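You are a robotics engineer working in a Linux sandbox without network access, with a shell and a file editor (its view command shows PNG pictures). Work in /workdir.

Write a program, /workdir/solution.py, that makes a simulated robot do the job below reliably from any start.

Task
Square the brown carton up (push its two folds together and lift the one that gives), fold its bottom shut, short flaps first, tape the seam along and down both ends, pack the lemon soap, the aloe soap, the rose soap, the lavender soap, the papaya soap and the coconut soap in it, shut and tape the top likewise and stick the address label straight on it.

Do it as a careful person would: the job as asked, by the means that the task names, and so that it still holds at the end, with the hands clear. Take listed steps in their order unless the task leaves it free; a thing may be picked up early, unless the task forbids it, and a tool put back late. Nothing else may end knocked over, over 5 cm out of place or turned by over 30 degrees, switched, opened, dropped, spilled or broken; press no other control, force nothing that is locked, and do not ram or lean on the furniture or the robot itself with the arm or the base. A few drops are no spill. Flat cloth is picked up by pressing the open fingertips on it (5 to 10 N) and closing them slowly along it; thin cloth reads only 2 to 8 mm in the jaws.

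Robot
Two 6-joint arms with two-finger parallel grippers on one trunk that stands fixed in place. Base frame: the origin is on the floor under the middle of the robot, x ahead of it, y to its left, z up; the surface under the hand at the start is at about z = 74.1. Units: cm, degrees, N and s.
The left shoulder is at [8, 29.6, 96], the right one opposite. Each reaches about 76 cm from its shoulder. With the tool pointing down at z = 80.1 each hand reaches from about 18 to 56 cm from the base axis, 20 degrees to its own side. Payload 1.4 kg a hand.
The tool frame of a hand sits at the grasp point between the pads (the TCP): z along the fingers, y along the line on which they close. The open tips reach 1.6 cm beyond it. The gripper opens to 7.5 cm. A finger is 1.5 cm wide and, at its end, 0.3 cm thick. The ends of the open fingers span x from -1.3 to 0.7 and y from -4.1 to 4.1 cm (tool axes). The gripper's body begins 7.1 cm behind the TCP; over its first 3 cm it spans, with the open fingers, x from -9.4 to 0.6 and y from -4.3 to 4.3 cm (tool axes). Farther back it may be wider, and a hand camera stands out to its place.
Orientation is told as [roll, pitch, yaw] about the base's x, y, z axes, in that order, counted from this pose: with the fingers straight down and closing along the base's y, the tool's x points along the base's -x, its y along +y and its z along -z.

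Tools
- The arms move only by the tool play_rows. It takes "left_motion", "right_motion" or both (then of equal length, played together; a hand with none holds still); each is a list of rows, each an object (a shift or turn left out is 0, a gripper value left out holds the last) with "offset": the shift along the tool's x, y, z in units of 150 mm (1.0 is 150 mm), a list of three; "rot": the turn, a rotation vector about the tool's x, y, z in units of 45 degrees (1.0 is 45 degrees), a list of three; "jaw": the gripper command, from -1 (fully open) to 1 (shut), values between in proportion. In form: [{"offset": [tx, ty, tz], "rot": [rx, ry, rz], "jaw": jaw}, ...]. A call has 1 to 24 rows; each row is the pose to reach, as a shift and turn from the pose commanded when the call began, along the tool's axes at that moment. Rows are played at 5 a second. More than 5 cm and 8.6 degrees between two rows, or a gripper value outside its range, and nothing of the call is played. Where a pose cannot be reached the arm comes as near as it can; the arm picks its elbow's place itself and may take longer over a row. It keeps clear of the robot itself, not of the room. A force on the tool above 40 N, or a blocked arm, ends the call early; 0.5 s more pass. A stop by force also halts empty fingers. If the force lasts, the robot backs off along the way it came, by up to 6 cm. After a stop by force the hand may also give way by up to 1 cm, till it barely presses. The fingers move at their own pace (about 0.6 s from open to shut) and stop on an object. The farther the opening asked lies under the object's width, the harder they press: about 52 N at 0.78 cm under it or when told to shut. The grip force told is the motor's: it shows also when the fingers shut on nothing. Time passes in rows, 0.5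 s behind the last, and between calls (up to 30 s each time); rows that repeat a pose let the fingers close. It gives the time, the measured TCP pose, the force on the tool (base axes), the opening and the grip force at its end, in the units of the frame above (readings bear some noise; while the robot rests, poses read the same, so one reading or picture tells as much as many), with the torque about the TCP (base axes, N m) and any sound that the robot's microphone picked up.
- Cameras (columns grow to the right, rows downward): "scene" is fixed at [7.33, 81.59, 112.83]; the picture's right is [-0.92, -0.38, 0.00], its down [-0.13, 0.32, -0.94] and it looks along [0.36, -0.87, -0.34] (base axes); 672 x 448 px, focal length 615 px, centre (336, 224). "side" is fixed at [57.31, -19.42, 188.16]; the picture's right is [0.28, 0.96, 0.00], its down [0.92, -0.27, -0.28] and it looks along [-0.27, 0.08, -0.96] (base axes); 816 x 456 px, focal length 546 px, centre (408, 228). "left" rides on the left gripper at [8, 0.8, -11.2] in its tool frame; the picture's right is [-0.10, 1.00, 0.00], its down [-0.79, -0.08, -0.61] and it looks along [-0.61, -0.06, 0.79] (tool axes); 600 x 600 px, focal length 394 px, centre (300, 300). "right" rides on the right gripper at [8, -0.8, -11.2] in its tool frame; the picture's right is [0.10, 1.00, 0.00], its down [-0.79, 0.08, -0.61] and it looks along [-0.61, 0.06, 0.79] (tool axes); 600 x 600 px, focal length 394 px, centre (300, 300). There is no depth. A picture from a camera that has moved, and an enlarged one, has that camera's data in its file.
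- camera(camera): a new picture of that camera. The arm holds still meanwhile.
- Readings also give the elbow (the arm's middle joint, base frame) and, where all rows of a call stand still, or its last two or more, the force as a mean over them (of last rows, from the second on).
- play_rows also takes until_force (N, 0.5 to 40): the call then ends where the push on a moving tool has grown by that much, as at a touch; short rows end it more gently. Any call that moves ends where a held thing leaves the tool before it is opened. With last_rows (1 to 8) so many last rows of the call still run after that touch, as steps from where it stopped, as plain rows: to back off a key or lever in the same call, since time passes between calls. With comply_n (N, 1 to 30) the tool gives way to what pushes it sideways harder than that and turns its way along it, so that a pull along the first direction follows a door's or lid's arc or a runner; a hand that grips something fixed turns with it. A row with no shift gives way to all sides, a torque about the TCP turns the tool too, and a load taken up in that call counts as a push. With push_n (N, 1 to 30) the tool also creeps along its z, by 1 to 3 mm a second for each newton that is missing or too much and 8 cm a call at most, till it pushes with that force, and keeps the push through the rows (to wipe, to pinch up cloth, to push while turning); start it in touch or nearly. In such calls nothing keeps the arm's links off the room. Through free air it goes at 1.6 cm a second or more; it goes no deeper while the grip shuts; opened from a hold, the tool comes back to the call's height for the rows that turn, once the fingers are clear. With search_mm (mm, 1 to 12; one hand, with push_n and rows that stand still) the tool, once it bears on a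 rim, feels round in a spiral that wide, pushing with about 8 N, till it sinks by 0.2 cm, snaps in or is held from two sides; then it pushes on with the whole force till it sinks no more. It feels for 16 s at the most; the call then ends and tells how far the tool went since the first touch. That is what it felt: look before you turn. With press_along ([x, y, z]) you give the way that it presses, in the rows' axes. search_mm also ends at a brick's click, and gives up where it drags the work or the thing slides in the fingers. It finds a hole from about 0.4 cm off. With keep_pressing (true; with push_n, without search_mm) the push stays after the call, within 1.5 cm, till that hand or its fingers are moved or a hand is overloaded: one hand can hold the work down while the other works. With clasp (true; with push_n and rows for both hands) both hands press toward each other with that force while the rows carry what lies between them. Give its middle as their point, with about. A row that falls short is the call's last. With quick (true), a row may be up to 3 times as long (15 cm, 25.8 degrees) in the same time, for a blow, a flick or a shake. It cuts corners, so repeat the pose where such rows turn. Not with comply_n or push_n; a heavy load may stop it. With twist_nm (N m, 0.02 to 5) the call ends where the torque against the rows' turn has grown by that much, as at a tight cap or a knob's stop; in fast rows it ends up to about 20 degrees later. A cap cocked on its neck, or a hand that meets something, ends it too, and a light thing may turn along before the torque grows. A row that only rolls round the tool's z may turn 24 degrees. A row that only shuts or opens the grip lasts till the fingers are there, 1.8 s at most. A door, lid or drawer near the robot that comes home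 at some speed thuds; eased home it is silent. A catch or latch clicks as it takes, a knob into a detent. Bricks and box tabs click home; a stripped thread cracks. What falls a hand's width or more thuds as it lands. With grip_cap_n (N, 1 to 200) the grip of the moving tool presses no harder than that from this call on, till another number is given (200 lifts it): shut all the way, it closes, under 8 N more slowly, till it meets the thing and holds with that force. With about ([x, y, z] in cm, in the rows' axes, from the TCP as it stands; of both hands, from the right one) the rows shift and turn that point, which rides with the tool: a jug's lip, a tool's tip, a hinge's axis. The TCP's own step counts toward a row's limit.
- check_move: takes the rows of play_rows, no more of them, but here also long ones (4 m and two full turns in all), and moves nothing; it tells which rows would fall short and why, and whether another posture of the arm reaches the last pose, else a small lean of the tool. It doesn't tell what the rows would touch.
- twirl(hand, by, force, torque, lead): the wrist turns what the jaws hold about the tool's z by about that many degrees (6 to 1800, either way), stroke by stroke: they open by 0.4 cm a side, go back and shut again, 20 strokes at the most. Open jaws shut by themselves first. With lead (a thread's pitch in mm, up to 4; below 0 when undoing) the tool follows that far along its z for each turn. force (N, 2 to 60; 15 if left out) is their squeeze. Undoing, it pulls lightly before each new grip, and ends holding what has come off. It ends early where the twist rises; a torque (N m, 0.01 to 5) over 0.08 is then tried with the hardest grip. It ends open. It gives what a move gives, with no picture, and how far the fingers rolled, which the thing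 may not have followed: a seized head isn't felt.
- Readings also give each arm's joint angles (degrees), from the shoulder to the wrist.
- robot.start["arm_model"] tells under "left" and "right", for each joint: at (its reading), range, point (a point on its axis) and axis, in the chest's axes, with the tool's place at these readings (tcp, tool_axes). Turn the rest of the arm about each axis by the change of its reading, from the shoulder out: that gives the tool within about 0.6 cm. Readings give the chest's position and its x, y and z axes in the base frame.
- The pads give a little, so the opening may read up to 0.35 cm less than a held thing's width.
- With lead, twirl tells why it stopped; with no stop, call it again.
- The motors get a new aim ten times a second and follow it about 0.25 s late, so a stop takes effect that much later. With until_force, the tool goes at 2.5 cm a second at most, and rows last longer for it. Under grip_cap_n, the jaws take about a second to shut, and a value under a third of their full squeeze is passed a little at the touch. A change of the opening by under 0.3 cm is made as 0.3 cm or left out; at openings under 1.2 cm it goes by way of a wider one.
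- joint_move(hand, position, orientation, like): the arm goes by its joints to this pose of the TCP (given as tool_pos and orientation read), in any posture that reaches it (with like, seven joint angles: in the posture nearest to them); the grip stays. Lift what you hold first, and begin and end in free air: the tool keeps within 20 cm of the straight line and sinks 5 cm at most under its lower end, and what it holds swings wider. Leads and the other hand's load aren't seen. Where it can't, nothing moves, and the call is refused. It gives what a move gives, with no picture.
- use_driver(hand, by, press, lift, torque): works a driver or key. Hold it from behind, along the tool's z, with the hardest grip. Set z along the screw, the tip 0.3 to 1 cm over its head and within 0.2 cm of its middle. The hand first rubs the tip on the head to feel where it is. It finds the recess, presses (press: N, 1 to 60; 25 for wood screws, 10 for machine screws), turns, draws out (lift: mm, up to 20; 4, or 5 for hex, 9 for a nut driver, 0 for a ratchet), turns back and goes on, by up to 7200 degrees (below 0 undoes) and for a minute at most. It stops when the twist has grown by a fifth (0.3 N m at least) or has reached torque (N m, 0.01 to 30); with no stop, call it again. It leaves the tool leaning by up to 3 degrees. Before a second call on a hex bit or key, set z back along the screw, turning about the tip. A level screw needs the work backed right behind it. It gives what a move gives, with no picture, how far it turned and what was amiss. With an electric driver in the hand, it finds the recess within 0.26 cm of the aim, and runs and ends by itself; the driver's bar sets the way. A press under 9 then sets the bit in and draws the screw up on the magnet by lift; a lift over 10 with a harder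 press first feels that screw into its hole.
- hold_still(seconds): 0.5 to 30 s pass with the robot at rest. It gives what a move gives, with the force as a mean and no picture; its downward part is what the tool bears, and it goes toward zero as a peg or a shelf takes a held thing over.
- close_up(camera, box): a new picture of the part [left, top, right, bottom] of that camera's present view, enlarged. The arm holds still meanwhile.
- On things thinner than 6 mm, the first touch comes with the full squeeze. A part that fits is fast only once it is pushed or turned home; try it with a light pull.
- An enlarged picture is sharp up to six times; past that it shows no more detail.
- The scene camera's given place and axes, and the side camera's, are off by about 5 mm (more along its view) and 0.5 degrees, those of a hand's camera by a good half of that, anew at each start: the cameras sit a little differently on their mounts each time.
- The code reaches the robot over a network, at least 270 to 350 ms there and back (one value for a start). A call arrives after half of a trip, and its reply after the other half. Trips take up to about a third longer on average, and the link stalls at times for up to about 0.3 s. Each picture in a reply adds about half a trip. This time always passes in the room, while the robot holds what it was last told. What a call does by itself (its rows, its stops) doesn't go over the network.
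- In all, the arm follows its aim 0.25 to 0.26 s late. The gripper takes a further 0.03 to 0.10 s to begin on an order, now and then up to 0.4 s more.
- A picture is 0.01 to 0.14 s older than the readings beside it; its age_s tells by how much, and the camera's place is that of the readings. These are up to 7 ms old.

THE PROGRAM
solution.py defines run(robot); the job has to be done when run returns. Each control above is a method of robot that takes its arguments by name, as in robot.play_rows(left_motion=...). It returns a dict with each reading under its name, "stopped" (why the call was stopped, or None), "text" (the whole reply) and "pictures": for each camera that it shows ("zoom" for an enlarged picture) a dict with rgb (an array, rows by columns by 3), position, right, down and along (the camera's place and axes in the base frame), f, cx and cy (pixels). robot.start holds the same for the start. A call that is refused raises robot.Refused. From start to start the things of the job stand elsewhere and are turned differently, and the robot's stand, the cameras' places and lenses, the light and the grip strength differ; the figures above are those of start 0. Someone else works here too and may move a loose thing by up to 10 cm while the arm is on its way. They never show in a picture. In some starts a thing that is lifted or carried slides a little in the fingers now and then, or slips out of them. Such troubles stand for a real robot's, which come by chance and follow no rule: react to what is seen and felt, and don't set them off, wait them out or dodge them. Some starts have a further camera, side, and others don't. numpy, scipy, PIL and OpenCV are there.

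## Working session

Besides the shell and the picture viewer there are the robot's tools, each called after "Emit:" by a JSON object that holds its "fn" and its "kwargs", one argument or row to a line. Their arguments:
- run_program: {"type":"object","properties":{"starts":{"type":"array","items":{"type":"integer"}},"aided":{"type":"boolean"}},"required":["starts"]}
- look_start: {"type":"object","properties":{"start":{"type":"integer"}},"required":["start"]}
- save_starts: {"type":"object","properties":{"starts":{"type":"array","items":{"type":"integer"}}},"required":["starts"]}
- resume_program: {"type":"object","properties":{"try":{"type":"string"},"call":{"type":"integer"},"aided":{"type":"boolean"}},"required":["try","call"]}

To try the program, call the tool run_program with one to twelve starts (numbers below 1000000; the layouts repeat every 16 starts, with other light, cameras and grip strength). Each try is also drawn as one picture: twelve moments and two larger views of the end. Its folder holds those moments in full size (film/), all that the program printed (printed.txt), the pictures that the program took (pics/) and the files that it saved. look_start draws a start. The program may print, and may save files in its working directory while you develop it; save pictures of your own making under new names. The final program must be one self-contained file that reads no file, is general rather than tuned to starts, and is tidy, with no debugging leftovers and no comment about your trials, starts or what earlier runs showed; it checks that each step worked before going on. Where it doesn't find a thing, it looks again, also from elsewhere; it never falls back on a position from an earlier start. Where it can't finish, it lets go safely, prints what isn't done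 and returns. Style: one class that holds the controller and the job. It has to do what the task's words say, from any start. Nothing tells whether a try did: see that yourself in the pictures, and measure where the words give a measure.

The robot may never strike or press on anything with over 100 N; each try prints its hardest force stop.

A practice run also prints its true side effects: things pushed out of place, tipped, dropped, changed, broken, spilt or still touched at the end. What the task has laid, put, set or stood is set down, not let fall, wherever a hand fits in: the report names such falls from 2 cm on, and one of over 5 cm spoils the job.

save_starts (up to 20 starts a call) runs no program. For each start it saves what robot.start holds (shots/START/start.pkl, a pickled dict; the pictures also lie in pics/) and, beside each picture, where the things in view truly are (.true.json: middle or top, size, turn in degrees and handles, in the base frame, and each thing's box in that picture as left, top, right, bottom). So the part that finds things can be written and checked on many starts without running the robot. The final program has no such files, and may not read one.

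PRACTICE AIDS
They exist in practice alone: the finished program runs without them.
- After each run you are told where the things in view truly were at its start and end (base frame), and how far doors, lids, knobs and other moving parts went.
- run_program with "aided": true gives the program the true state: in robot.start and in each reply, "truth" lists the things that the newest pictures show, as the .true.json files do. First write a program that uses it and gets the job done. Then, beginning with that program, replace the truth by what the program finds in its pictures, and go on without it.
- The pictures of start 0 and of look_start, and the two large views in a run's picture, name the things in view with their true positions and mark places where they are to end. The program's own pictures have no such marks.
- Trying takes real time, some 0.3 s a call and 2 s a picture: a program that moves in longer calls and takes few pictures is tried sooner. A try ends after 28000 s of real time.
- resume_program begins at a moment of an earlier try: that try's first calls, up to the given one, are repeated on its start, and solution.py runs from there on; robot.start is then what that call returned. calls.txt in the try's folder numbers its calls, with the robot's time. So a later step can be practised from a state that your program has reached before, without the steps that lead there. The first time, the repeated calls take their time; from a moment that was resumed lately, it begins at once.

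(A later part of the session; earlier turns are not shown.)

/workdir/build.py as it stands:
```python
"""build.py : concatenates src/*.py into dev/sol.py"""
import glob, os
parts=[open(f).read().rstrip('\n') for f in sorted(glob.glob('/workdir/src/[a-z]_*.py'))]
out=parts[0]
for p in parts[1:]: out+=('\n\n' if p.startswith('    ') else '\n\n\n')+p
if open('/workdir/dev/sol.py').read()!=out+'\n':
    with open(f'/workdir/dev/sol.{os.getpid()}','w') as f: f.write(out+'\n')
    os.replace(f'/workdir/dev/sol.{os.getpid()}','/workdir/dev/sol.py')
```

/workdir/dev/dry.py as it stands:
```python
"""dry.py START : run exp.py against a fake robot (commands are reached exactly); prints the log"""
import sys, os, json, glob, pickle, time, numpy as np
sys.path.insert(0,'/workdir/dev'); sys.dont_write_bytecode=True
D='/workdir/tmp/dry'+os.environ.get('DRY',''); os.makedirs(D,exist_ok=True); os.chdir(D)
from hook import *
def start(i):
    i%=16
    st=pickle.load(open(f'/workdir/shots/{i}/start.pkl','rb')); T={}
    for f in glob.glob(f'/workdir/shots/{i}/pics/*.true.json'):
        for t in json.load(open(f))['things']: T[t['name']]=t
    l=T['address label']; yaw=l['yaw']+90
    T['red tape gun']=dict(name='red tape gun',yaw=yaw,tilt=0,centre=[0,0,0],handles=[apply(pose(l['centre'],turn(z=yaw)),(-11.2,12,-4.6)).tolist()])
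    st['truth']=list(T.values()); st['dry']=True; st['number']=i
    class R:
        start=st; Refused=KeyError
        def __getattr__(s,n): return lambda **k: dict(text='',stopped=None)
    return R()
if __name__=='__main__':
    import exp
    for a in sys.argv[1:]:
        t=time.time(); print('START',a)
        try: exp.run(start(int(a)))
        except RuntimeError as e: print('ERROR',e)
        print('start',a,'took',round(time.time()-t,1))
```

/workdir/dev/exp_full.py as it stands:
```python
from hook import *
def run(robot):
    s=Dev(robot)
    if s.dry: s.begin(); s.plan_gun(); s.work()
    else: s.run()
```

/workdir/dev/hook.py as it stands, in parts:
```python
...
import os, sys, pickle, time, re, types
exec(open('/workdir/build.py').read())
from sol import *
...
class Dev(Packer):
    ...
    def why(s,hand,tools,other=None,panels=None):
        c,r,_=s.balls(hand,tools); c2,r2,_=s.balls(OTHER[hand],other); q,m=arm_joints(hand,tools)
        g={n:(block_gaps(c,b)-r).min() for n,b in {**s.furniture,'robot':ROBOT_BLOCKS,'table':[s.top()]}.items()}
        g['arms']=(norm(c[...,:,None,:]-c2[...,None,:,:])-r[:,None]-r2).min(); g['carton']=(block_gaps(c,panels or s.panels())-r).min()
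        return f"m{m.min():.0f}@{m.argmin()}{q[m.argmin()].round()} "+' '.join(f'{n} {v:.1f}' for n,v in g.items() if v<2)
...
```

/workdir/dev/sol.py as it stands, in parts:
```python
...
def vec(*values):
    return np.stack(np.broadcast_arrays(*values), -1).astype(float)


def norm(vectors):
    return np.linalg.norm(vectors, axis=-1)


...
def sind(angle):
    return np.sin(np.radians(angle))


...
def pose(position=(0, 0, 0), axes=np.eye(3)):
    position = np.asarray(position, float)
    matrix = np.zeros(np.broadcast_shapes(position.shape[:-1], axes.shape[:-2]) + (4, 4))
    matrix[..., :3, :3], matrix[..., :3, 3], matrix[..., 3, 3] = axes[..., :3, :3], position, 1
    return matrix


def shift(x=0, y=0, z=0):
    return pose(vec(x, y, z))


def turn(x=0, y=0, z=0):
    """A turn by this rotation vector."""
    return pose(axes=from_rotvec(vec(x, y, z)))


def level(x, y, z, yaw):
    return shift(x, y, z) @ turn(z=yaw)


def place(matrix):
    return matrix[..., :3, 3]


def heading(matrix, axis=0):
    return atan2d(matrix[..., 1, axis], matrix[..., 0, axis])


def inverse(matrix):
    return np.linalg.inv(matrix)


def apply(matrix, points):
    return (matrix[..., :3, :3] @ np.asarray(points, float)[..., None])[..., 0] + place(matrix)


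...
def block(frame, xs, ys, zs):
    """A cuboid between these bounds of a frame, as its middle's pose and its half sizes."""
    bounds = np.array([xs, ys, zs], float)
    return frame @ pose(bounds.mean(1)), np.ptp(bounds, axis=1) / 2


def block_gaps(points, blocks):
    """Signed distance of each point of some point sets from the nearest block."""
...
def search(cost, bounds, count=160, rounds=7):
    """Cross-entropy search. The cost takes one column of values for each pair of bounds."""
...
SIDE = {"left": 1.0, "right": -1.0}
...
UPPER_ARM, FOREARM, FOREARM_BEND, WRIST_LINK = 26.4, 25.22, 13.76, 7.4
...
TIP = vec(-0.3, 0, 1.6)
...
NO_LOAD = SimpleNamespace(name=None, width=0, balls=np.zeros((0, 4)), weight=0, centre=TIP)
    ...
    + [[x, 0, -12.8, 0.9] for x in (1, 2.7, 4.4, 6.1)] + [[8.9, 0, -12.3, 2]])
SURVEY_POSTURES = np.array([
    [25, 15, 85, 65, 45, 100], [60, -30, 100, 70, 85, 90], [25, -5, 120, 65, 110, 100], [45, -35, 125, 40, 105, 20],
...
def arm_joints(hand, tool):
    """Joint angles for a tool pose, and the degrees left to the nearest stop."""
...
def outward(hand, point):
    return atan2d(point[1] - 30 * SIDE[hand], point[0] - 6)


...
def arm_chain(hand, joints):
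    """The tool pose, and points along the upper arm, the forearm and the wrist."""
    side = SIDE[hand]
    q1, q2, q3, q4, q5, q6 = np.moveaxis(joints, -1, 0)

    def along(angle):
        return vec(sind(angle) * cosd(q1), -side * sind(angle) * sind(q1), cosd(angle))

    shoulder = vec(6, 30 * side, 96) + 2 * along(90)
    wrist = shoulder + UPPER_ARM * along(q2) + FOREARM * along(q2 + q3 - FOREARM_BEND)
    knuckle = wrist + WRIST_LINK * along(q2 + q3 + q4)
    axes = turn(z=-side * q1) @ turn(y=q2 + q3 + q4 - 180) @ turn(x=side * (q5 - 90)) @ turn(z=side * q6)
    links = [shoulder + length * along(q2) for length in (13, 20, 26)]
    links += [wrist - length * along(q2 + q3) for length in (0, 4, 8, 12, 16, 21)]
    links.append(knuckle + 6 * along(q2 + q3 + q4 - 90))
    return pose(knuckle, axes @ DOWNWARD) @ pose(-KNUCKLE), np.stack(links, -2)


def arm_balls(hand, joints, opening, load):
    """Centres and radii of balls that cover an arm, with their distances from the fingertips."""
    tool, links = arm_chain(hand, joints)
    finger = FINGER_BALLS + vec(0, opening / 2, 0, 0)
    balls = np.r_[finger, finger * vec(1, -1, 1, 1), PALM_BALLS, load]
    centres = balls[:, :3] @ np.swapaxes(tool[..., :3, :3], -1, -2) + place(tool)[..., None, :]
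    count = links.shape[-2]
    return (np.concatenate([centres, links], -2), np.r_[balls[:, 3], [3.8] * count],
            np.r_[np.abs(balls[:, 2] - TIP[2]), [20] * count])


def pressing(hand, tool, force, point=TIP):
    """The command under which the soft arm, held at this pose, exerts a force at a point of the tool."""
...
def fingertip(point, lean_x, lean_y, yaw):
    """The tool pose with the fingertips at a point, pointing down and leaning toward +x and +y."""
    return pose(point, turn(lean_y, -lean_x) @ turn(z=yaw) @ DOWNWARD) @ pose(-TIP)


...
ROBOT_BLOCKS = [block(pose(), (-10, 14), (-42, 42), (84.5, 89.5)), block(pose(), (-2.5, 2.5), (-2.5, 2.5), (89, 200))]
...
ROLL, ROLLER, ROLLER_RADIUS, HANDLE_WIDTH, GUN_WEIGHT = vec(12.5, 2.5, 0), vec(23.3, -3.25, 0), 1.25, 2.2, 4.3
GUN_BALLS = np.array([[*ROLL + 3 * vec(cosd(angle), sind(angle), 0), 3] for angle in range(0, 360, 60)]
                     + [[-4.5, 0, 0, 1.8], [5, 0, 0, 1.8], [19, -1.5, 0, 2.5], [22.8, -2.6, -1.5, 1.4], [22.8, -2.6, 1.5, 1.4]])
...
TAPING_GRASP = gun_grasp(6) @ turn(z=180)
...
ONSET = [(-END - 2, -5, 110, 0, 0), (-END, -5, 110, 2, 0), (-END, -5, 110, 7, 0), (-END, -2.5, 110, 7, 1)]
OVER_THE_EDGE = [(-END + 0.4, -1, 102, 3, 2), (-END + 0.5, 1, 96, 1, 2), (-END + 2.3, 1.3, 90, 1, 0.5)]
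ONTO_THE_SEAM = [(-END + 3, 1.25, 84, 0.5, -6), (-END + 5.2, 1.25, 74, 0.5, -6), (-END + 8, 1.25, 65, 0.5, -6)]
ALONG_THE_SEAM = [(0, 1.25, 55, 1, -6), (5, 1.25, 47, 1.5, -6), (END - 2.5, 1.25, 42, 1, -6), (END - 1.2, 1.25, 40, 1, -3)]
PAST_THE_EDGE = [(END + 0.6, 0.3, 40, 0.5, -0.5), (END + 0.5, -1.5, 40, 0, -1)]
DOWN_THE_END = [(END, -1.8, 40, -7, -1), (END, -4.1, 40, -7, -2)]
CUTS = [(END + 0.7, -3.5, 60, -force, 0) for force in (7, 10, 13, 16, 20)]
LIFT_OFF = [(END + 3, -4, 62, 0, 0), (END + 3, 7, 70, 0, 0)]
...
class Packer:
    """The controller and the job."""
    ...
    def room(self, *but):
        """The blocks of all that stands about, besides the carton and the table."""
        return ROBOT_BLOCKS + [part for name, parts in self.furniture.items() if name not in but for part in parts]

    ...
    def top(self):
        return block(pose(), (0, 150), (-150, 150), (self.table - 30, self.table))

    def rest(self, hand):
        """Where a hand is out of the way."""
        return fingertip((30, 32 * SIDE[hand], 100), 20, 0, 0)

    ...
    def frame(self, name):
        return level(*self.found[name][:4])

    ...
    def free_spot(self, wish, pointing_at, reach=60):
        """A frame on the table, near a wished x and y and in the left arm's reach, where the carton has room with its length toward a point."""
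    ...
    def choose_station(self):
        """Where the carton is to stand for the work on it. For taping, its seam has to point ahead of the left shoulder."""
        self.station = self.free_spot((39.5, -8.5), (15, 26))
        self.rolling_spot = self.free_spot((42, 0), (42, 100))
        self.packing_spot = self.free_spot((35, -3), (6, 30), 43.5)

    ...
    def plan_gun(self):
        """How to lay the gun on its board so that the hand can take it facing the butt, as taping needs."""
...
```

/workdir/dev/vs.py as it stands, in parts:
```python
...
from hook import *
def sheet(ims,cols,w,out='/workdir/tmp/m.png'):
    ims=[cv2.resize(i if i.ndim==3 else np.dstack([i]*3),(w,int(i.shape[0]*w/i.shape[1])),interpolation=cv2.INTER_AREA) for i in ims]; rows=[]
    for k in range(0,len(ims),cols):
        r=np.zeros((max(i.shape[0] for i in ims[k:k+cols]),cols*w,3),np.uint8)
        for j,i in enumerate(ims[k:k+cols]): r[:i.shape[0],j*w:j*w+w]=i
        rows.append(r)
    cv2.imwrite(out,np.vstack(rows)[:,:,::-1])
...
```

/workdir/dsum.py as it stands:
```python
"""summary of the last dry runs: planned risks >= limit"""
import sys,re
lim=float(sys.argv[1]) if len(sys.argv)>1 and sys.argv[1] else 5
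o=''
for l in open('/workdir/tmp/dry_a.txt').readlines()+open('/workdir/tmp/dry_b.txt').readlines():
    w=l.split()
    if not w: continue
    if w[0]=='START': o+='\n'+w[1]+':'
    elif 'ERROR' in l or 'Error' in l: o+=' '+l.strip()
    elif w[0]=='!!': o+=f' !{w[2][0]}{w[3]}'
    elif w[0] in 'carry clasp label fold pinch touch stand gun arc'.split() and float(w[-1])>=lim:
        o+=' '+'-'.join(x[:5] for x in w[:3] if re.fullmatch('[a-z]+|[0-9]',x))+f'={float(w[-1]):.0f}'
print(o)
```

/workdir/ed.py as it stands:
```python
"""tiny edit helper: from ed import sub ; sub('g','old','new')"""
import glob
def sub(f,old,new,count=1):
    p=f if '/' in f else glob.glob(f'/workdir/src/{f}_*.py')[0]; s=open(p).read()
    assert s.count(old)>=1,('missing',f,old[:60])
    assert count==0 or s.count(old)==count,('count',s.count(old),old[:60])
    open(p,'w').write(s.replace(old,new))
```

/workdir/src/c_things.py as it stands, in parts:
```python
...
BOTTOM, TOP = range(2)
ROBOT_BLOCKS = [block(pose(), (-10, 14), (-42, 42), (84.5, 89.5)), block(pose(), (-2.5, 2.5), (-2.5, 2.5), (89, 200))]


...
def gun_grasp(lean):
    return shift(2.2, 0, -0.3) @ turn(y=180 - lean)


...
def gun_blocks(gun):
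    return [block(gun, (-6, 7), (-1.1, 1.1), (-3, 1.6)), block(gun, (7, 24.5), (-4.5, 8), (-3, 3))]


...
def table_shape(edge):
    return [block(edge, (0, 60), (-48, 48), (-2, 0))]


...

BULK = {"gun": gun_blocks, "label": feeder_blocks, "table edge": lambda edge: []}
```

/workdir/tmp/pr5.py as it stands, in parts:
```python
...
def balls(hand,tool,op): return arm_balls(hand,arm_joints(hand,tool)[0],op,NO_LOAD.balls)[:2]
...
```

```bash
cd /workdir && cat > tmp/e1.py <<'EOF'
import sys; sys.path.insert(0,'/workdir')
from ed import sub
sub('b','''    links = [shoulder + length * along(q2) for length in (13, 20, 26)]
    links += [wrist - length * along(q2 + q3) for length in (0, 4, 8, 12, 16, 21)]
''','''    links = [shoulder + length * along(q2) for length in (14, 20)]
    links += [wrist - length * along(q2 + q3 - FOREARM_BEND / 2) for length in (0, 4, 8, 12, 16, 20, 24)]
''')
sub('b','''    count = links.shape[-2]
    return (np.concatenate([centres, links], -2), np.r_[balls[:, 3], [3.8] * count],
            np.r_[np.abs(balls[:, 2] - TIP[2]), [20] * count])
''','''    return (np.concatenate([centres, links], -2), np.r_[balls[:, 3], LINK_RADII],
            np.r_[np.abs(balls[:, 2] - TIP[2]), [20] * len(LINK_RADII)])
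''')
sub('b','''SURVEY_POSTURES =''','''LINK_RADII = (4.2, 4.5, 4.2, 4.2, 5.7, 6.6, 6.9, 7.2, 7.5, 3.8)
SURVEY_POSTURES =''')
sub('c','''ROBOT_BLOCKS = [block(pose(), (-10, 14), (-42, 42), (84.5, 89.5)), block(pose(), (-2.5, 2.5), (-2.5, 2.5), (89, 200))]
''','''ROBOT_BLOCKS = [block(pose(), (-10, 15.3), (-42, 42), (0, 85.3)), block(pose(), (-2.5, 2.5), (-2.5, 2.5), (85, 200)),
                *(block(shift(6, y), (-5, 5), (-5, 5), (85, 100)) for y in (-30, 30))]
''')
EOF
python3 tmp/e1.py; cat > tmp/k3.py <<'EOF'
import sys; sys.path.insert(0,'/workdir/dev')
from hook import *
def ways(cx,cy,yaw,z,track,glean=6):
    seam=level(cx,cy,z,yaw); grasp=gun_grasp(glean)@turn(z=180)
    along,up,slope,f,u=np.array(track,float).T
    T=seam@shift(along,0,up)@turn(y=180-slope)@turn(x=-90)@pose(-ROLLER)@grasp
    ahead=f[:,None]*seam[:3,0]
    C=pressing('right',T,ahead+u[:,None]*Z,apply(inverse(grasp),ROLLER))
    load=np.c_[apply(inverse(grasp),GUN_BALLS[:,:3]),GUN_BALLS[:,3]]
    C=pressing('right',C,4.3*Z,np.average(load[:,:3],0,load[:,3]**3))
    return seam,T,C,ahead,load
def B(h,T,op,load=np.zeros((0,4))): return arm_balls(h,arm_joints(h,T)[0],op,load)[:2]
def gap(a,b): return (norm(a[0][...,:,None,:]-b[0][...,None,:,:])-a[1][:,None]-b[1]).min((-1,-2))
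TR=[*ALONG_THE_SEAM,*PAST_THE_EDGE,*DOWN_THE_END,*CUTS[:2],LIFT_OFF[0]]
def best(cx,cy,yaw,z,spot=(7,-5.2),show=False):
    seam,T,C,ahead,load=ways(cx,cy,yaw,z,TR); bt,bc=B('right',T,2.2,load),B('right',C,2.2); P=apply(seam,(*spot,0))
    def parts(lx,ly,w):
        H=fingertip(P,lx,ly,outward('left',P)+w); HC=pressing('left',H,-.6*ahead-16*Z)
        return gap(B('left',HC,0),bc),gap(B('left',H,0),bt),arm_joints('left',HC)[1].min(-1),H[:,0,2,1]
    def cost(*v):
        g,gt,m,lop=parts(*v); return -np.minimum(g.min(-1),gt.min(-1)+3)+np.maximum(10-m,0)+(lop/sind(20))**2
    v,_=search(cost,[(-42,42),(-42,42),(-80,80)],60,5); g,gt,m,lop=parts(*v[:,None,None])
    s0,T0,C0,a0,_=ways(cx,cy,yaw,z,[*ONSET,*OVER_THE_EDGE,*ONTO_THE_SEAM])
    H0=seam@fingertip((4,0,.5),-45,0,180); H0c=pressing('left',H0,-.6*a0-17*Z)
    print((cx,cy,yaw,z),v.round(),'cmd gap %.1f@%d real %.1f mL %.0f'%(g.min(),g.argmin(),gt.min(),m[0]),'mR %.0f body %.1f'%(min(arm_joints('right',C)[1].min(),arm_joints('right',C0)[1].min()),(block_gaps(bc[0],ROBOT_BLOCKS)-bc[1])[:,:39].min()),
      'links %.1f'%(block_gaps(bc[0],ROBOT_BLOCKS)-bc[1])[:,41:].min(),'| first hold gap %.1f m %.0f'%(gap(B('left',H0c,7.5),B('right',C0,2.2)).min(),min(arm_joints('left',H0c)[1].min(),arm_joints('left',shift(z=8)@H0)[1])))
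if __name__=='__main__':
  for z in (93,85.4):
    for c in [(38.6,-8.9,125),(39.5,-8.5,125),(39.5,-8.5,131),(39.5,-8.5,137),(39.5,-12,125),(39.5,-12,131),(42,-10,131),(37,-12,125),(42,-13,130)]: best(*c,z)
EOF
python3 tmp/k3.py
```

```text
(38.6, -8.9, 125, 93) [-14. -37.  80.] cmd gap 0.6@4 real -1.2 mL 19 mR 23 body 3.7 links 0.2 | first hold gap 5.9 m 55
(39.5, -8.5, 125, 93) [-14. -42.  80.] cmd gap 0.5@4 real -1.3 mL 23 mR 24 body 4.7 links 0.4 | first hold gap 5.9 m 55
(39.5, -8.5, 131, 93) [-12. -36.  80.] cmd gap 2.2@4 real -0.2 mL 21 mR 25 body 1.4 links -0.3 | first hold gap 5.6 m 56
(39.5, -8.5, 137, 93) [-25. -41.  77.] cmd gap 4.8@4 real 2.7 mL 11 mR 21 body -0.6 links -1.0 | first hold gap 5.4 m 55
(39.5, -12, 125, 93) [-12. -35.  80.] cmd gap 0.6@4 real -1.0 mL 18 mR 24 body 2.8 links 1.0 | first hold gap 6.1 m 54
(39.5, -12, 131, 93) [-15. -42.  80.] cmd gap 3.7@4 real 1.4 mL 24 mR 20 body 0.7 links 0.2 | first hold gap 5.8 m 54
(42, -10, 131, 93) [ -1. -42. -43.] cmd gap -0.3@4 real -0.5 mL 30 mR 24 body 3.2 links 1.8 | first hold gap 5.9 m 54
(37, -12, 125, 93) [-21. -42. -76.] cmd gap 0.7@4 real -0.4 mL 15 mR 21 body 0.7 links -1.0 | first hold gap 6.0 m 55
(42, -13, 130, 93) [-12. -42.  80.] cmd gap 2.6@4 real 0.7 mL 23 mR 20 body 3.4 links 2.8 | first hold gap 6.1 m 44
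(38.6, -8.9, 125, 85.4) [-12. -42. -66.] cmd gap 1.9@10 real -0.3 mL 37 mR 23 body 3.8 links -0.7 | first hold gap 6.3 m 52
(39.5, -8.5, 125, 85.4) [-19. -36.  80.] cmd gap 2.3@4 real -0.4 mL 25 mR 24 body 4.8 links -0.3 | first hold gap 6.3 m 53
(39.5, -8.5, 131, 85.4) [-29. -42. -80.] cmd gap 3.8@3 real 1.5 mL 14 mR 25 body 1.6 links -0.3 | first hold gap 6.0 m 53
(39.5, -8.5, 137, 85.4) [-31. -36.  80.] cmd gap 5.8@10 real 2.6 mL 12 mR 21 body -0.6 links -1.0 | first hold gap 5.8 m 53
(39.5, -12, 125, 85.4) [-19. -42.  80.] cmd gap 3.2@4 real 1.8 mL 30 mR 24 body 2.9 links 1.0 | first hold gap 6.5 m 60
(39.5, -12, 131, 85.4) [-20. -40.  80.] cmd gap 5.3@4 real 2.2 mL 29 mR 20 body 0.7 links 0.3 | first hold gap 6.2 m 60
(42, -10, 131, 85.4) [-16. -42.  80.] cmd gap 4.0@4 real 1.7 mL 31 mR 24 body 3.3 links 1.8 | first hold gap 6.3 m 60
(37, -12, 125, 85.4) [-27. -42. -80.] cmd gap 3.6@3 real 1.0 mL 22 mR 21 body 0.8 links -1.0 | first hold gap 6.4 m 56
(42, -13, 130, 85.4) [-16. -42.  80.] cmd gap 3.9@4 real 1.6 mL 30 mR 20 body 3.4 links 2.7 | first hold gap 6.5 m 67
```

```bash
cd /workdir && cat > tmp/k4.py <<'EOF'
import k3
from k3 import *
k3.ROBOT_BLOCKS=[ROBOT_BLOCKS[0],ROBOT_BLOCKS[3]]
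T0=list(TR)
for sl in (46,40,33,26):
  k3.TR=[(a,b,sl+(c-40) if c<=42 else c,d,e) for a,b,c,d,e in T0]; print('slope',sl)
  for c in [(39.5,-8.5,125),(39.5,-8.5,131),(41,-10,131)]: best(*c,93)
EOF
cd tmp; python3 k4.py | cut -d'|' -f1; cd ..; cat dryall.sh; for i in 40 44 45 46; do grep station runs/075_start$i/log.txt; done; python3 - <<'EOF'
import sys; sys.path.insert(0,'/workdir/dev')
from hook import *
for n in range(16):
    s=Packer.__new__(Packer); s.__dict__.update(pickle.load(open(f'/workdir/tmp/found{n}.pkl','rb')))
    a=s.free_spot((39.5,-8.5),(15,26)); b=s.free_spot((41,-11),(11,24)); print(n,place(a)[:2],round(heading(a)),place(b)[:2],round(heading(b)),end=' | ' if n%2==0 else '\n')
EOF
```

```text
slope 46
(39.5, -8.5, 125, 93) [ -8. -41.  80.] cmd gap 0.5@4 real -1.3 mL 29 mR 27 body 13.9 links 19.6 
(39.5, -8.5, 131, 93) [-13. -42.  80.] cmd gap 2.8@4 real 1.0 mL 25 mR 25 body 15.4 links 21.8 
(41, -10, 131, 93) [-13. -41.  80.] cmd gap 2.4@4 real 0.8 mL 22 mR 23 body 15.6 links 21.8 
slope 40
(39.5, -8.5, 125, 93) [-14. -37.  80.] cmd gap 0.0@4 real -1.8 mL 18 mR 24 body 11.2 links 17.1 
(39.5, -8.5, 131, 93) [-13. -42. -57.] cmd gap 0.9@4 real 0.2 mL 19 mR 25 body 12.9 links 19.9 
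(41, -10, 131, 93) [-23. -42.  80.] cmd gap 2.1@4 real 1.4 mL 10 mR 23 body 14.6 links 19.9 
slope 33
(39.5, -8.5, 125, 93) [ -4. -42. -52.] cmd gap -0.6@10 real -1.3 mL 28 mR 22 body 8.2 links 14.3 
(39.5, -8.5, 131, 93) [-12. -40.  80.] cmd gap 3.2@4 real 0.8 mL 25 mR 25 body 10.3 links 17.2 
(41, -10, 131, 93) [-12. -42. -70.] cmd gap 1.2@10 real -0.3 mL 19 mR 23 body 12.0 links 17.4 
slope 26
(39.5, -8.5, 125, 93) [  2. -42. -39.] cmd gap -0.7@4 real -1.6 mL 35 mR 20 body 5.9 links 11.6 
(39.5, -8.5, 131, 93) [-13. -41.  80.] cmd gap 3.7@10 real 0.9 mL 25 mR 23 body 8.2 links 14.7 
(41, -10, 131, 93) [-19. -42. -72.] cmd gap 1.2@10 real 0.0 mL 10 mR 23 body 9.5 links 14.7 
#!/bin/bash
# dryall.sh PATTERN : dry run of all layouts; matching log lines joined per layout
export OMP_NUM_THREADS=1; cd /workdir; python3 build.py
DRY=a python3 dev/dry.py ${A:-0 1 2 3 4 5 6 7} > tmp/dry_a.txt 2>&1 &
DRY=b python3 dev/dry.py ${B:-8 9 10 11 12 13 14 15} > tmp/dry_b.txt 2>&1; wait
python3 dsum.py "$1"
0 [39.5 -8.5] 125 [ 39.2 -10.4] 129 | 1 [39.5 -8.5] 125 [ 41. -11.] 131
2 [39.5 -8.5] 125 [41.2 -9.3] 132 | 3 [39.9 -3.7] 130 [41.  -3.9] 137
4 [38.1 -8.4] 124 [ 37.7 -10.7] 128 | 5 [39.5 -8.5] 125 [ 41. -11.] 131
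6 [39.5 -8.5] 125 [ 41. -11.] 131 | 7 [39.5 -8.5] 125 [ 41. -11.] 131
8 [39.5 -8.5] 125 [ 41. -10.] 131 | 9 [39.5 -8.5] 125 [ 41. -11.] 131
10 [39.5 -8.5] 125 [ 39.3 -10.8] 129 | 11 [38.1 -8.3] 124 [ 39.7 -10.9] 130
12 [39.5 -5. ] 128 [39.4 -5.2] 134 | 13 [39.5 -8.2] 126 [39.5 -8.4] 131
14 [39.1 -8. ] 125 [41.3 -8. ] 133 | 15 [39.5 -8.5] 125 [ 41. -11.] 131
```

```bash
cd /workdir && cat > tmp/e1.py <<'EOF'
import sys; sys.path.insert(0,'/workdir')
from ed import sub
sub('g','self.free_spot((39.5, -8.5), (15, 26))','self.free_spot((40, -9.5), (11, 24))')
sub('e','[(-42, 42), (-42, 42), (-80, 80)])','[(-42, 42), (-42, 42), (-110, 110)], 240)')
sub('c','block(pose(), (-2.5, 2.5), (-2.5, 2.5), (85, 200))','block(pose(), (-2.5, 0.5), (-2, 2), (85, 200))')
EOF
python3 tmp/e1.py; cp dev/exp_full.py dev/exp.py; cat dsum.py; time ./dryall.sh 4
```

```text
"""summary of the last dry runs: planned risks >= limit"""
import sys,re
lim=float(sys.argv[1]) if len(sys.argv)>1 and sys.argv[1] else 5
o=''
for l in open('/workdir/tmp/dry_a.txt').readlines()+open('/workdir/tmp/dry_b.txt').readlines():
    w=l.split()
    if not w: continue
    if w[0]=='START': o+='\n'+w[1]+':'
    elif 'ERROR' in l or 'Error' in l: o+=' '+l.strip()
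    elif w[0]=='!!': o+=f' !{w[2][0]}{w[3]}'
    elif w[0] in 'carry clasp label fold pinch touch stand gun arc'.split() and float(w[-1])>=lim:
        o+=' '+'-'.join(x[:5] for x in w[:3] if re.fullmatch('[a-z]+|[0-9]',x))+f'={float(w[-1]):.0f}'
print(o)

0: !a0.2 touch-left=6 carry-rose=7 carry-laven=7 !a0.5
1: !a0.2 touch-left=9 carry-rose=12 carry-laven=12 fold-right-3=10 !a0.4
2: gun=9 !a0.2 touch-left=9 carry-rose=9 carry-laven=9 pinch-left-0=13 !a0.4 label=5
3: gun=5 !a0.2 touch-left=4 !l-0.9 carry-aloe=4 carry-rose=12 carry-laven=13 fold-right-3=4 !a0.3
4: !a0.3 touch-left=9 !l-2.0 carry-rose=8 carry-laven=8 fold-right-3=10 fold-left-1=5 !a0.5
5: !a0.2 touch-left=8 carry-lemon=4 carry-rose=8 carry-laven=8 carry-papay=6 carry-cocon=5 !a0.4
6: !a0.2 touch-left=9 carry-rose=9 carry-laven=10 !a0.4
7: !a0.2 touch-left=5 carry-rose=11 carry-laven=10 carry-papay=4 !a0.4
8: gun=4 !a0.2 touch-left=4 carry-aloe=4 carry-rose=54 carry-rose=13 carry-laven=45 carry-laven=12 carry-papay=86 carry-papay=4 carry-cocon=69 carry-cocon=4 !a0.4
9: !a0.2 touch-left=4 carry-rose=8 carry-laven=9 !a0.4
10: !a0.2 touch-left=8 carry-rose=8 carry-laven=8 !a0.5 label=4
11: !a0.2 touch-left=8 carry-rose=7 carry-laven=8 !a0.4
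12: !a0.2 touch-left=6 clasp-right=21 carry-rose=8 carry-laven=9 fold-right-3=10 !a0.5 label=23
13: gun=8 !a0.2 touch-left=7 !l-1.5 clasp-left=10 carry-rose=8 carry-laven=8 !a0.5
14: gun=10 !a0.2 touch-left=8 !l-1.5 carry-lemon=4 carry-aloe=4 carry-rose=14 carry-laven=14 carry-papay=10 carry-cocon=6 fold-right-3=4 !a0.4 label=4
15: !a0.2 touch-left=10 carry-aloe=4 carry-rose=9 carry-laven=10 !a0.4
real	5m49.653s
user	10m17.019s
sys	1m6.802s
```

View /workdir/start0/pics/000_scene.png

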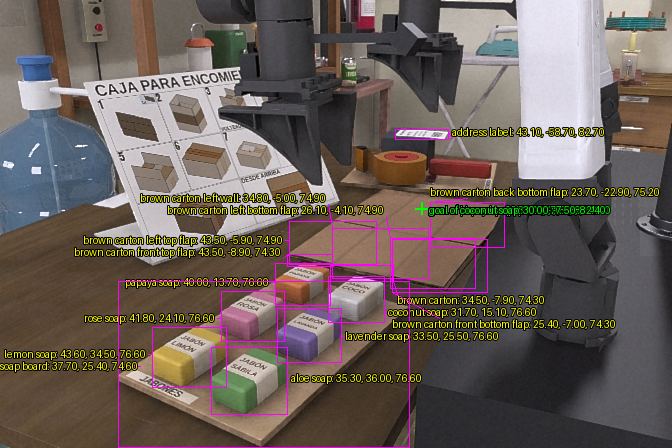

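```bash
cd /workdir && cat src/h_flaps.py src/j_turn.py; grep -hE "^(START|gun|label|station|clasp)" tmp/dry_[ab].txt | tr '\n' ' ' | sed -E 's/START/\n/g; s/ +/ /g; s/\[ /[/g' | grep -E "^ (2|3|12|13|14) "
```

```text
    # Flaps

    def plan_pinch(self, hand, wall, cartons, shears, angles, other=None):
        """The best grip on an upper flap, in the flap's frame, for taking it through these states."""
        self.opening[hand] = 0
        flaps, end = self.flaps.tolist(), self.upper()
        flaps[end][wall] = angles
        panels = [part for name, part in carton_blocks(cartons, shears, flaps).items() if name != (end, wall)]
        frames = cartons @ flap_frame(wall, end, angles, shears)
        other = self.rest(OTHER[hand])[None] if other is None else other

        def cost(*values):
            return (self.risk(hand, frames @ pinch(*values), self.room(), panels, other) + np.abs(values[1][:, 0]) / 60
                    + self.risk(hand, frames[[0, -1]] @ pinch(*values) @ shift(z=-6), self.room(), other=other[[0, -1]]))

        values, risk = search(cost, [(2.5 - half_span(wall), half_span(wall) - 2.5), (-78, 78), (-1, 1)])
        self.log('pinch', hand, wall, self.why(hand, frames @ pinch(*values), other, panels), values, round(risk, 1))
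        return pinch(*values)

    def take_flap(self, hand, wall, grasp):
        tool = self.carton @ flap_frame(wall, self.upper(), self.flaps[self.upper(), wall], self.shear) @ grasp
        self.travel(hand, tool @ shift(z=-6), 4)
        self.check_carton([hand])
        self.steer({hand: tool @ shift(z=vec(-5, 0))})
        self.grip(hand, 0)
        if not self.holds(hand, BOARD):
            raise RuntimeError("the fingers missed the flap")

    def leave_flap(self, hand):
        self.aim[hand] = self.at[hand]
        self.grip(hand, 4)
        self.move({hand: self.aim[hand] @ shift(z=-6.5)})

    def drag(self, spot):
        """The left hand draws the open carton to a spot by the nearer long flap."""
        cartons, wall = self.rolled(0, spot, 4), min(LONG, key=lambda wall: place(self.carton @ wall_frame(wall))[0])
        angles = np.full(4, self.flaps[self.upper(), wall])
        grasp = self.plan_pinch("left", wall, cartons, self.shear, angles)
        self.travel("right", self.rest("right"))
        self.take_flap("left", wall, grasp)
        tools = cartons @ flap_frame(wall, self.upper(), angles, self.shear) @ grasp
        self.move({"left": tools}, step=1.0, bend=3)
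        self.settle({"left": tools[-1]}, tries=1)
        self.carton = cartons[-1]
        self.leave_flap("left")

    def start_flap(self, hand, wall):
        self.travel(OTHER[hand], self.rest(OTHER[hand]))
        self.twist_flap(hand, wall, 55)

    def twist_flap(self, hand, wall, angle):
        """Twists an upper flap inward. A push on a crease that is still stiff would only shear or shove the carton."""
        end = self.upper()
        bends = np.linspace(self.flaps[end, wall], angle, 10)
        grasp = self.plan_pinch(hand, wall, self.carton, self.shear, bends[::3], self.at[OTHER[hand]][None])
        self.take_flap(hand, wall, grasp)
        tools = self.carton @ flap_frame(wall, end, bends, self.shear) @ grasp
        self.move({hand: tools}, bend=5)
        self.settle({hand: tools[-1]}, within=0.5, tries=1)
        self.shot('scene', tag='twisted')
        self.wait(3)
        self.move({hand: tools[:4:-1]})
        self.flaps[end, wall] = 0.55 * angle
        self.leave_flap(hand)

    def share_out(self, walls):
        """Which hand takes which of two opposite walls."""
        leftward = [place(self.carton @ wall_frame(wall))[1] for wall in walls]
        return {"right": walls[np.argmin(leftward)], "left": walls[np.argmax(leftward)]}

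    def plan_fold(self, hand, end, wall, angle, alongs, other, keep_out=()):
        """How a fingertip, somewhere between two places along a flap, bends it to an angle."""
        self.opening[hand] = 0
        rest, share = self.flaps[end, wall], np.linspace(0, 1, 10)
        angles = np.r_[rest - 12, np.linspace(rest - 18, angle, 9)]
        frames = self.carton @ flap_frame(wall, end, angles, self.shear)
        faces, radius = frames[:, :3, 1], np.r_[10, np.interp(angles[1:], [45, 90], [5.6, 5.2])]
        moment = np.clip(0.07 * (angles - rest), 0, np.interp(angles, [0, 150], [1.7, 3])) * half_span(wall)
        forces = (moment / radius)[:, None] * faces
        flaps = self.flaps.tolist()
        flaps[end][wall] = np.maximum(angles, max(rest, 35))
        panels = carton_blocks(self.carton, self.shear, flaps)
        touched = [panels.pop((end, wall)), panels.pop((end, (wall + 2) % 4)), panels.pop(wall)]
        blocks = [*self.room(), *panels.values(), *keep_out]

        def way(along, *values):
            lean_x, lean_y, yaw = (mix(first, first + change, share) for first, change in zip(values[:3], values[3:]))
            return fingertip(apply(frames, vec(along, -BOARD - 0.3, radius)), lean_x, lean_y, outward(hand, place(self.carton)) + yaw)

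        def leaving(tools):
            return shift(z=3) @ tools[..., 6, :, :] @ shift(z=-3)

        def cost(*values):
            tools = way(*values)
            strained = np.maximum(6 - arm_joints(hand, np.array([pressing(hand, tools[:, -1], forces[-1]), leaving(tools)]))[1].min(0), 0)
            glancing = np.maximum(np.interp(angles, [-20, 60], [-0.65, 0.35]) - (tools[..., :3, 2] * faces).sum(-1), 0).max(-1)
            return (self.risk(hand, tools, blocks, touched, other, 1.5) + 20 * glancing + (strained / 3)**2
                    + norm(vec(*values[4:]))[:, 0] / 30 + ((vec(*values[:3])[:, 0] / vec(8, 50, 50))**2).sum(-1))

        values, risk = search(cost, [alongs] + [(-size, size) for size in (45, 45, 105, 30, 30, 15)])
        self.log('fold', hand, wall, values, round(risk, 1))
        tools = way(*values)
        return SimpleNamespace(end=end, wall=wall, angles=angles, along=values[0], tools=tools,
                               aims=pressing(hand, tools, forces), back=[*tools[:5:-1], leaving(tools)])

    def plan_pair(self, end, walls, angles, alongs, keep_out=()):
        """How both hands bend two opposite flaps, in line with each other so that the carton stays put."""
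        walls = self.share_out(walls)
        across = half_span(walls["right"] + 1)
        for_left = block(self.carton @ flap_frame(walls["right"], end, 0, self.shear), (-4, 4), (across + 1, across + 9), (0, 22))
        right = self.plan_fold("right", end, walls["right"], angles["right"], alongs, self.rest("left"), [for_left, *keep_out])
        left = self.plan_fold("left", end, walls["left"], angles["left"], (-right.along,) * 2, right.tools)
        return {"right": right, "left": left}

    def fold(self, plans, seconds):
        for hand, plan in plans.items():
            self.travel(hand, plan.tools[0])
        self.check_carton(plans)
        self.steer({hand: plan.tools[1:] for hand, plan in plans.items()}, {hand: plan.aims[1:] for hand, plan in plans.items()},
                   within=0.8, most=6)
        self.shot('scene', tag='bent')
        self.wait(seconds)
        for plan in plans.values():
            self.flaps[plan.end, plan.wall] = plan.angles[-1]

    def unfold(self, plans):
        """Lets bent flaps spring back as far as they will, and lifts the fingers off them."""
        self.move({hand: plan.back for hand, plan in plans.items()})
        for plan in plans.values():
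            self.flaps[plan.end, plan.wall] = 0.6 * plan.angles[-1]

    def crease(self, walls, angle, seconds):
        plans = self.plan_pair(self.upper(), walls, dict.fromkeys(SIDE, angle), (4 - half_span(walls[0]), half_span(walls[0]) - 4))
        self.fold(plans, seconds)
        self.unfold(plans)

    def tuck_top(self):
        """Folds the short top flaps in, and a long one over them.

        The right flap meets the soaps before it is bent enough to stay, so it is held down meanwhile.
        """
        walls = self.share_out(LONG)
        long_flap = self.carton @ flap_frame(walls["left"], TOP, 0)
        sweep = block(long_flap, (-LENGTH / 2, LENGTH / 2), (0, FLAP - 1), (0, FLAP - 1))
        away = -np.sign(apply(inverse(self.carton @ flap_frame(self.share_out(SHORT)["right"], TOP, 0)), place(long_flap))[0])
        plans = self.plan_pair(TOP, SHORT, {"left": 158, "right": 114}, sorted(away * vec(2.5, 4.5)), [sweep])
        self.fold(plans, 15)
        self.move({"right": pressing("right", plans["right"].tools[-1], -12 * Z)}, step=1)
        self.unfold({"left": plans["left"]})
        self.shot('side', tag='short')
        self.twist_flap("left", walls["left"], 62)
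        self.unfold({"right": plans["right"]})
    # Turning the taped carton over

    def plan_clasp(self, hand, wall, cartons):
        """A hand's pose on an end wall, in the carton's frame, for carrying it through these poses."""
        self.opening[hand] = 0
        panels = list(carton_blocks(cartons, 90, self.flaps).values())
        gaps = np.r_[3, np.zeros(len(cartons) - 2), 3]

        def grasp(phase, lean, flip):
            return (wall_frame(wall) @ shift(0, -BOARD - 0.2, 1) @ turn(y=phase) @ turn(x=lean - 90)
                    @ turn(z=180 * (flip > 0)) @ pose(-TIP))

        def cost(*values):
            tools = cartons @ pose(-gaps[:, None] * wall_frame(wall)[:3, 1]) @ grasp(*values)
            return self.risk(hand, tools, self.room() + [self.top()], panels, self.rest(OTHER[hand])) + np.abs(values[1][:, 0] - 45) / 30

        values, risk = search(cost, [(-180, 180), (15, 65), (-1, 1)])
        self.log('clasp', hand, values, round(risk, 1))
        return grasp(*values)

    def roll_over(self, angle, force=7):
        """Both hands clasp the carton by its ends, roll it about its length and set it down where both reach well."""
        cartons = self.rolled(angle, self.rolling_spot)
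        cartons = np.array([cartons[0], *(shift(z=1.8) @ cartons), cartons[-1]])
        walls = self.share_out(SHORT)
        grasps = {hand: self.plan_clasp(hand, wall, cartons) for hand, wall in walls.items()}
        inward = {hand: (cartons @ wall_frame(wall))[:, :3, 1] for hand, wall in walls.items()}

        def beside(index, gap):
            return {hand: pose(-gap * inward[hand][index]) @ cartons[index] @ grasps[hand] for hand in SIDE}

        for hand, tool in beside(0, 3).items():
            self.travel(hand, tool)
        self.check_carton(SIDE)
        self.move(beside(0, 1.2))
        self.settle(beside(0, 1.2))
        aims = {hand: pressing(hand, cartons @ grasps[hand], force * inward[hand]) for hand in SIDE}
        self.move({hand: way[0] for hand, way in aims.items()}, step=0.7)
        self.carton, self.doubts = cartons[-1], [self.carton]
        self.move({hand: way[1:-1] for hand, way in aims.items()}, step=1.5, bend=4)
        self.shot('scene', tag='over')
        self.move({hand: shift(z=-0.7) @ way[-1] for hand, way in aims.items()}, step=0.7)
        self.move(beside(-1, 3), step=1)
 2 station [40. -9.2] 131 [42. 0.] [34.7 -2.7] gun [-7. -14. 35.4 16.9] 9.1 clasp right [-53.1 47. -0.8] 0.1 clasp left [13.2 45. 0.9] 0.0 clasp right [-72.5 45. -1. ] 0.0 clasp left [72. 45. 0.3] 0.0 clasp right [-153.5 45.1 -0.5] 0.0 clasp left [153.7 45.6 0.4] 0.0 label [50. 37.2] 4.6 
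 3 station [40.1 -3.8] 136 [42. 0.] [39.8 2.1] gun [-3.3 -13.8 47. 24.5] 4.8 clasp right [-51.9 46.3 -0.1] 0.0 clasp left [-17.6 45. 0.4] 0.0 clasp right [-71.9 45. -0.1] 0.0 clasp left [71.1 45. 0.5] 0.0 clasp right [-157.2 55.3 -0.9] 3.9 clasp left [153.6 45. 0.2] 0.0 label [33.5 35.2] 3.4 
 12 station [39.3 -5.1] 134 [42. 0.] [34.7 -2.7] gun [-6.5 -14. 47. 13.3] 2.6 clasp right [-52.3 45. -0.5] 0.0 clasp left [36. 45. 0.5] 0.0 clasp right [-72.2 56.2 -0.5] 3.2 clasp left [70.2 47.9 0.6] 0.1 clasp right [-155.2 57.2 -0.7] 21.4 clasp left [155.4 55. 0.7] 1.1 label [50. 31.7] 22.7 
 13 station [39.5 -8.3] 131 [42. 0.] [34.7 -2.7] gun [-4.6 -11.9 35.6 26.4] 8.4 clasp right [-52.9 45.6 -1. ] 0.0 clasp left [-7.2 45. 0.5] 0.0 clasp right [-73.2 45. -1. ] 0.0 clasp left [71. 51.1 0.8] 0.3 clasp right [-154.4 48.9 -0.9] 0.1 clasp left [150.7 55.1 0.5] 9.9 label [41.6 35.5] 3.9 
 14 station [40.2 -7.8] 133 [42. 0.] [35.7 -1.9] gun [-7. -14. 35. 16.6] 9.6 clasp right [-52.6 46.8 -0.8] 0.1 clasp left [-14.4 45. 0.6] 0.0 clasp right [-72.9 45. -0.5] 0.0 clasp left [72.7 45. 0.2] 0.0 clasp right [-154.4 50.5 -0.8] 0.3 clasp left [154.3 45. 1. ] 0.0 label [50. 36.7] 4.5 
```

```bash
cd /workdir && cat > tmp/plan.py <<'EOF'
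import sys; sys.path.insert(0,'/workdir/dev')
from hook import *
def make(n):
    s=Dev.__new__(Dev); s.dry=True; s.n=0; s.__dict__.update(pickle.load(open(f'/workdir/tmp/found{n}.pkl','rb')))
    s.opening={h:0 for h in SIDE}; s.load={h:NO_LOAD for h in SIDE}; s.at={h:s.rest(h) for h in SIDE}; s.aim=dict(s.at); s.doubts=[]; s.tries=Counter(); s.taped=[]; s.packed=[]
    s.__dict__.setdefault('flaps',np.zeros((2,4))); s.choose_station(); return s
def canvas(): return np.full((400,640,3),255,np.uint8)
def P(p): return (int(300-4.2*p[1]),int(390-4.2*p[0]))
def draw(im,blocks,col):
    for m,h in blocks:
        pts=np.array([P(apply(m,h*sg)) for sg in vec(*np.meshgrid((-1,1),(-1,1),(-1,1))).reshape(8,3)])
        cv2.polylines(im,[cv2.convexHull(pts)],True,col,1)
def hand(im,s,h,T,col):
    c,r,_=s.balls(h,T)
    for a,b in zip(c[:39],r): cv2.circle(im,P(a),int(4.2*b),col,1)
if __name__=='__main__':
    ims=[]
    for n in map(int,sys.argv[1:]):
        s=make(n); s.plan_gun(); im=canvas(); draw(im,s.room(),(0,0,0)); draw(im,table_shape(s.frame('table edge')),(180,180,180))
        draw(im,[block(s.station,(-11,11),(-8,8),(0,1))],(0,120,200)); draw(im,[block(s.rolling_spot,(-11,11),(-8,8),(0,1))],(0,200,0)); draw(im,gun_blocks(s.gun_ready),(0,0,255))
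        hand(im,s,'right',s.gun_ready@TAPING_GRASP,(255,0,0)); cv2.putText(im,str(n),(10,30),0,1,(0,0,0)); ims.append(im)
        print(n,*[s.why('right',T[None],s.rest('left')[None],[s.top()]) for T in (s.gun_home@s.carrying_grasp,s.gun_ready@s.carrying_grasp,s.gun_ready@TAPING_GRASP)],sep=' | ')
    cv2.imwrite('/workdir/tmp/m.png',np.vstack([np.hstack(ims[i:i+2]) for i in range(0,len(ims),2)]))
EOF
python3 tmp/plan.py 2 12 13 14
```

```text
gun [ -6.9 -14.   35.7  14. ] 9.2
2 | m41@0[ -8.  16. 134.  16.  88.  -6.] gun 0.8 tool board 0.7 table 1.9 carton 1.9 | m39@0[-39.  14. 136.  26.  77. -72.] tool board 0.7 table 1.9 carton 1.9 | m25@0[-53.  14. 139.  26.  84.  93.] tool board 0.6 table 1.8 carton 1.8
gun [ -6.7 -14.   47.5  16. ] 2.7
12 | m31@0[  0.  10. 144.  10.  90.   1.] gun 1.0 tool board 0.8 | m27@0[-36.   6. 148.  24.  74. -82.] tool board 0.8 | m27@0[-52.   9. 148.  24.  84.  82.] tool board 0.7 robot 1.0 table 1.9 carton 1.9
gun [ -7.  -14.   37.3  13. ] 7.0
13 | m52@0[ -5.  24. 123.  20.  88.  -8.] gun 0.7 tool board 0.7 table 1.9 carton 1.9 | m47@0[-32.  21. 128.  27.  78. -71.] tool board 0.7 table 1.9 carton 1.9 | m22@0[-44.  22. 131.  27.  84.  96.] tool board 0.6 table 1.8 carton 1.8
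gun [ -7.  -14.   34.9  17.4] 9.5
14 | m39@0[ -5.  15. 136.  12.  90.   0.] gun 1.1 tool board 0.9 | m34@0[-37.  10. 141.  22.  74. -66.] tool board 0.9 | m17@0[-49.  11. 144.  24.  84. 101.] tool board 0.7 table 1.9 carton 1.9
```

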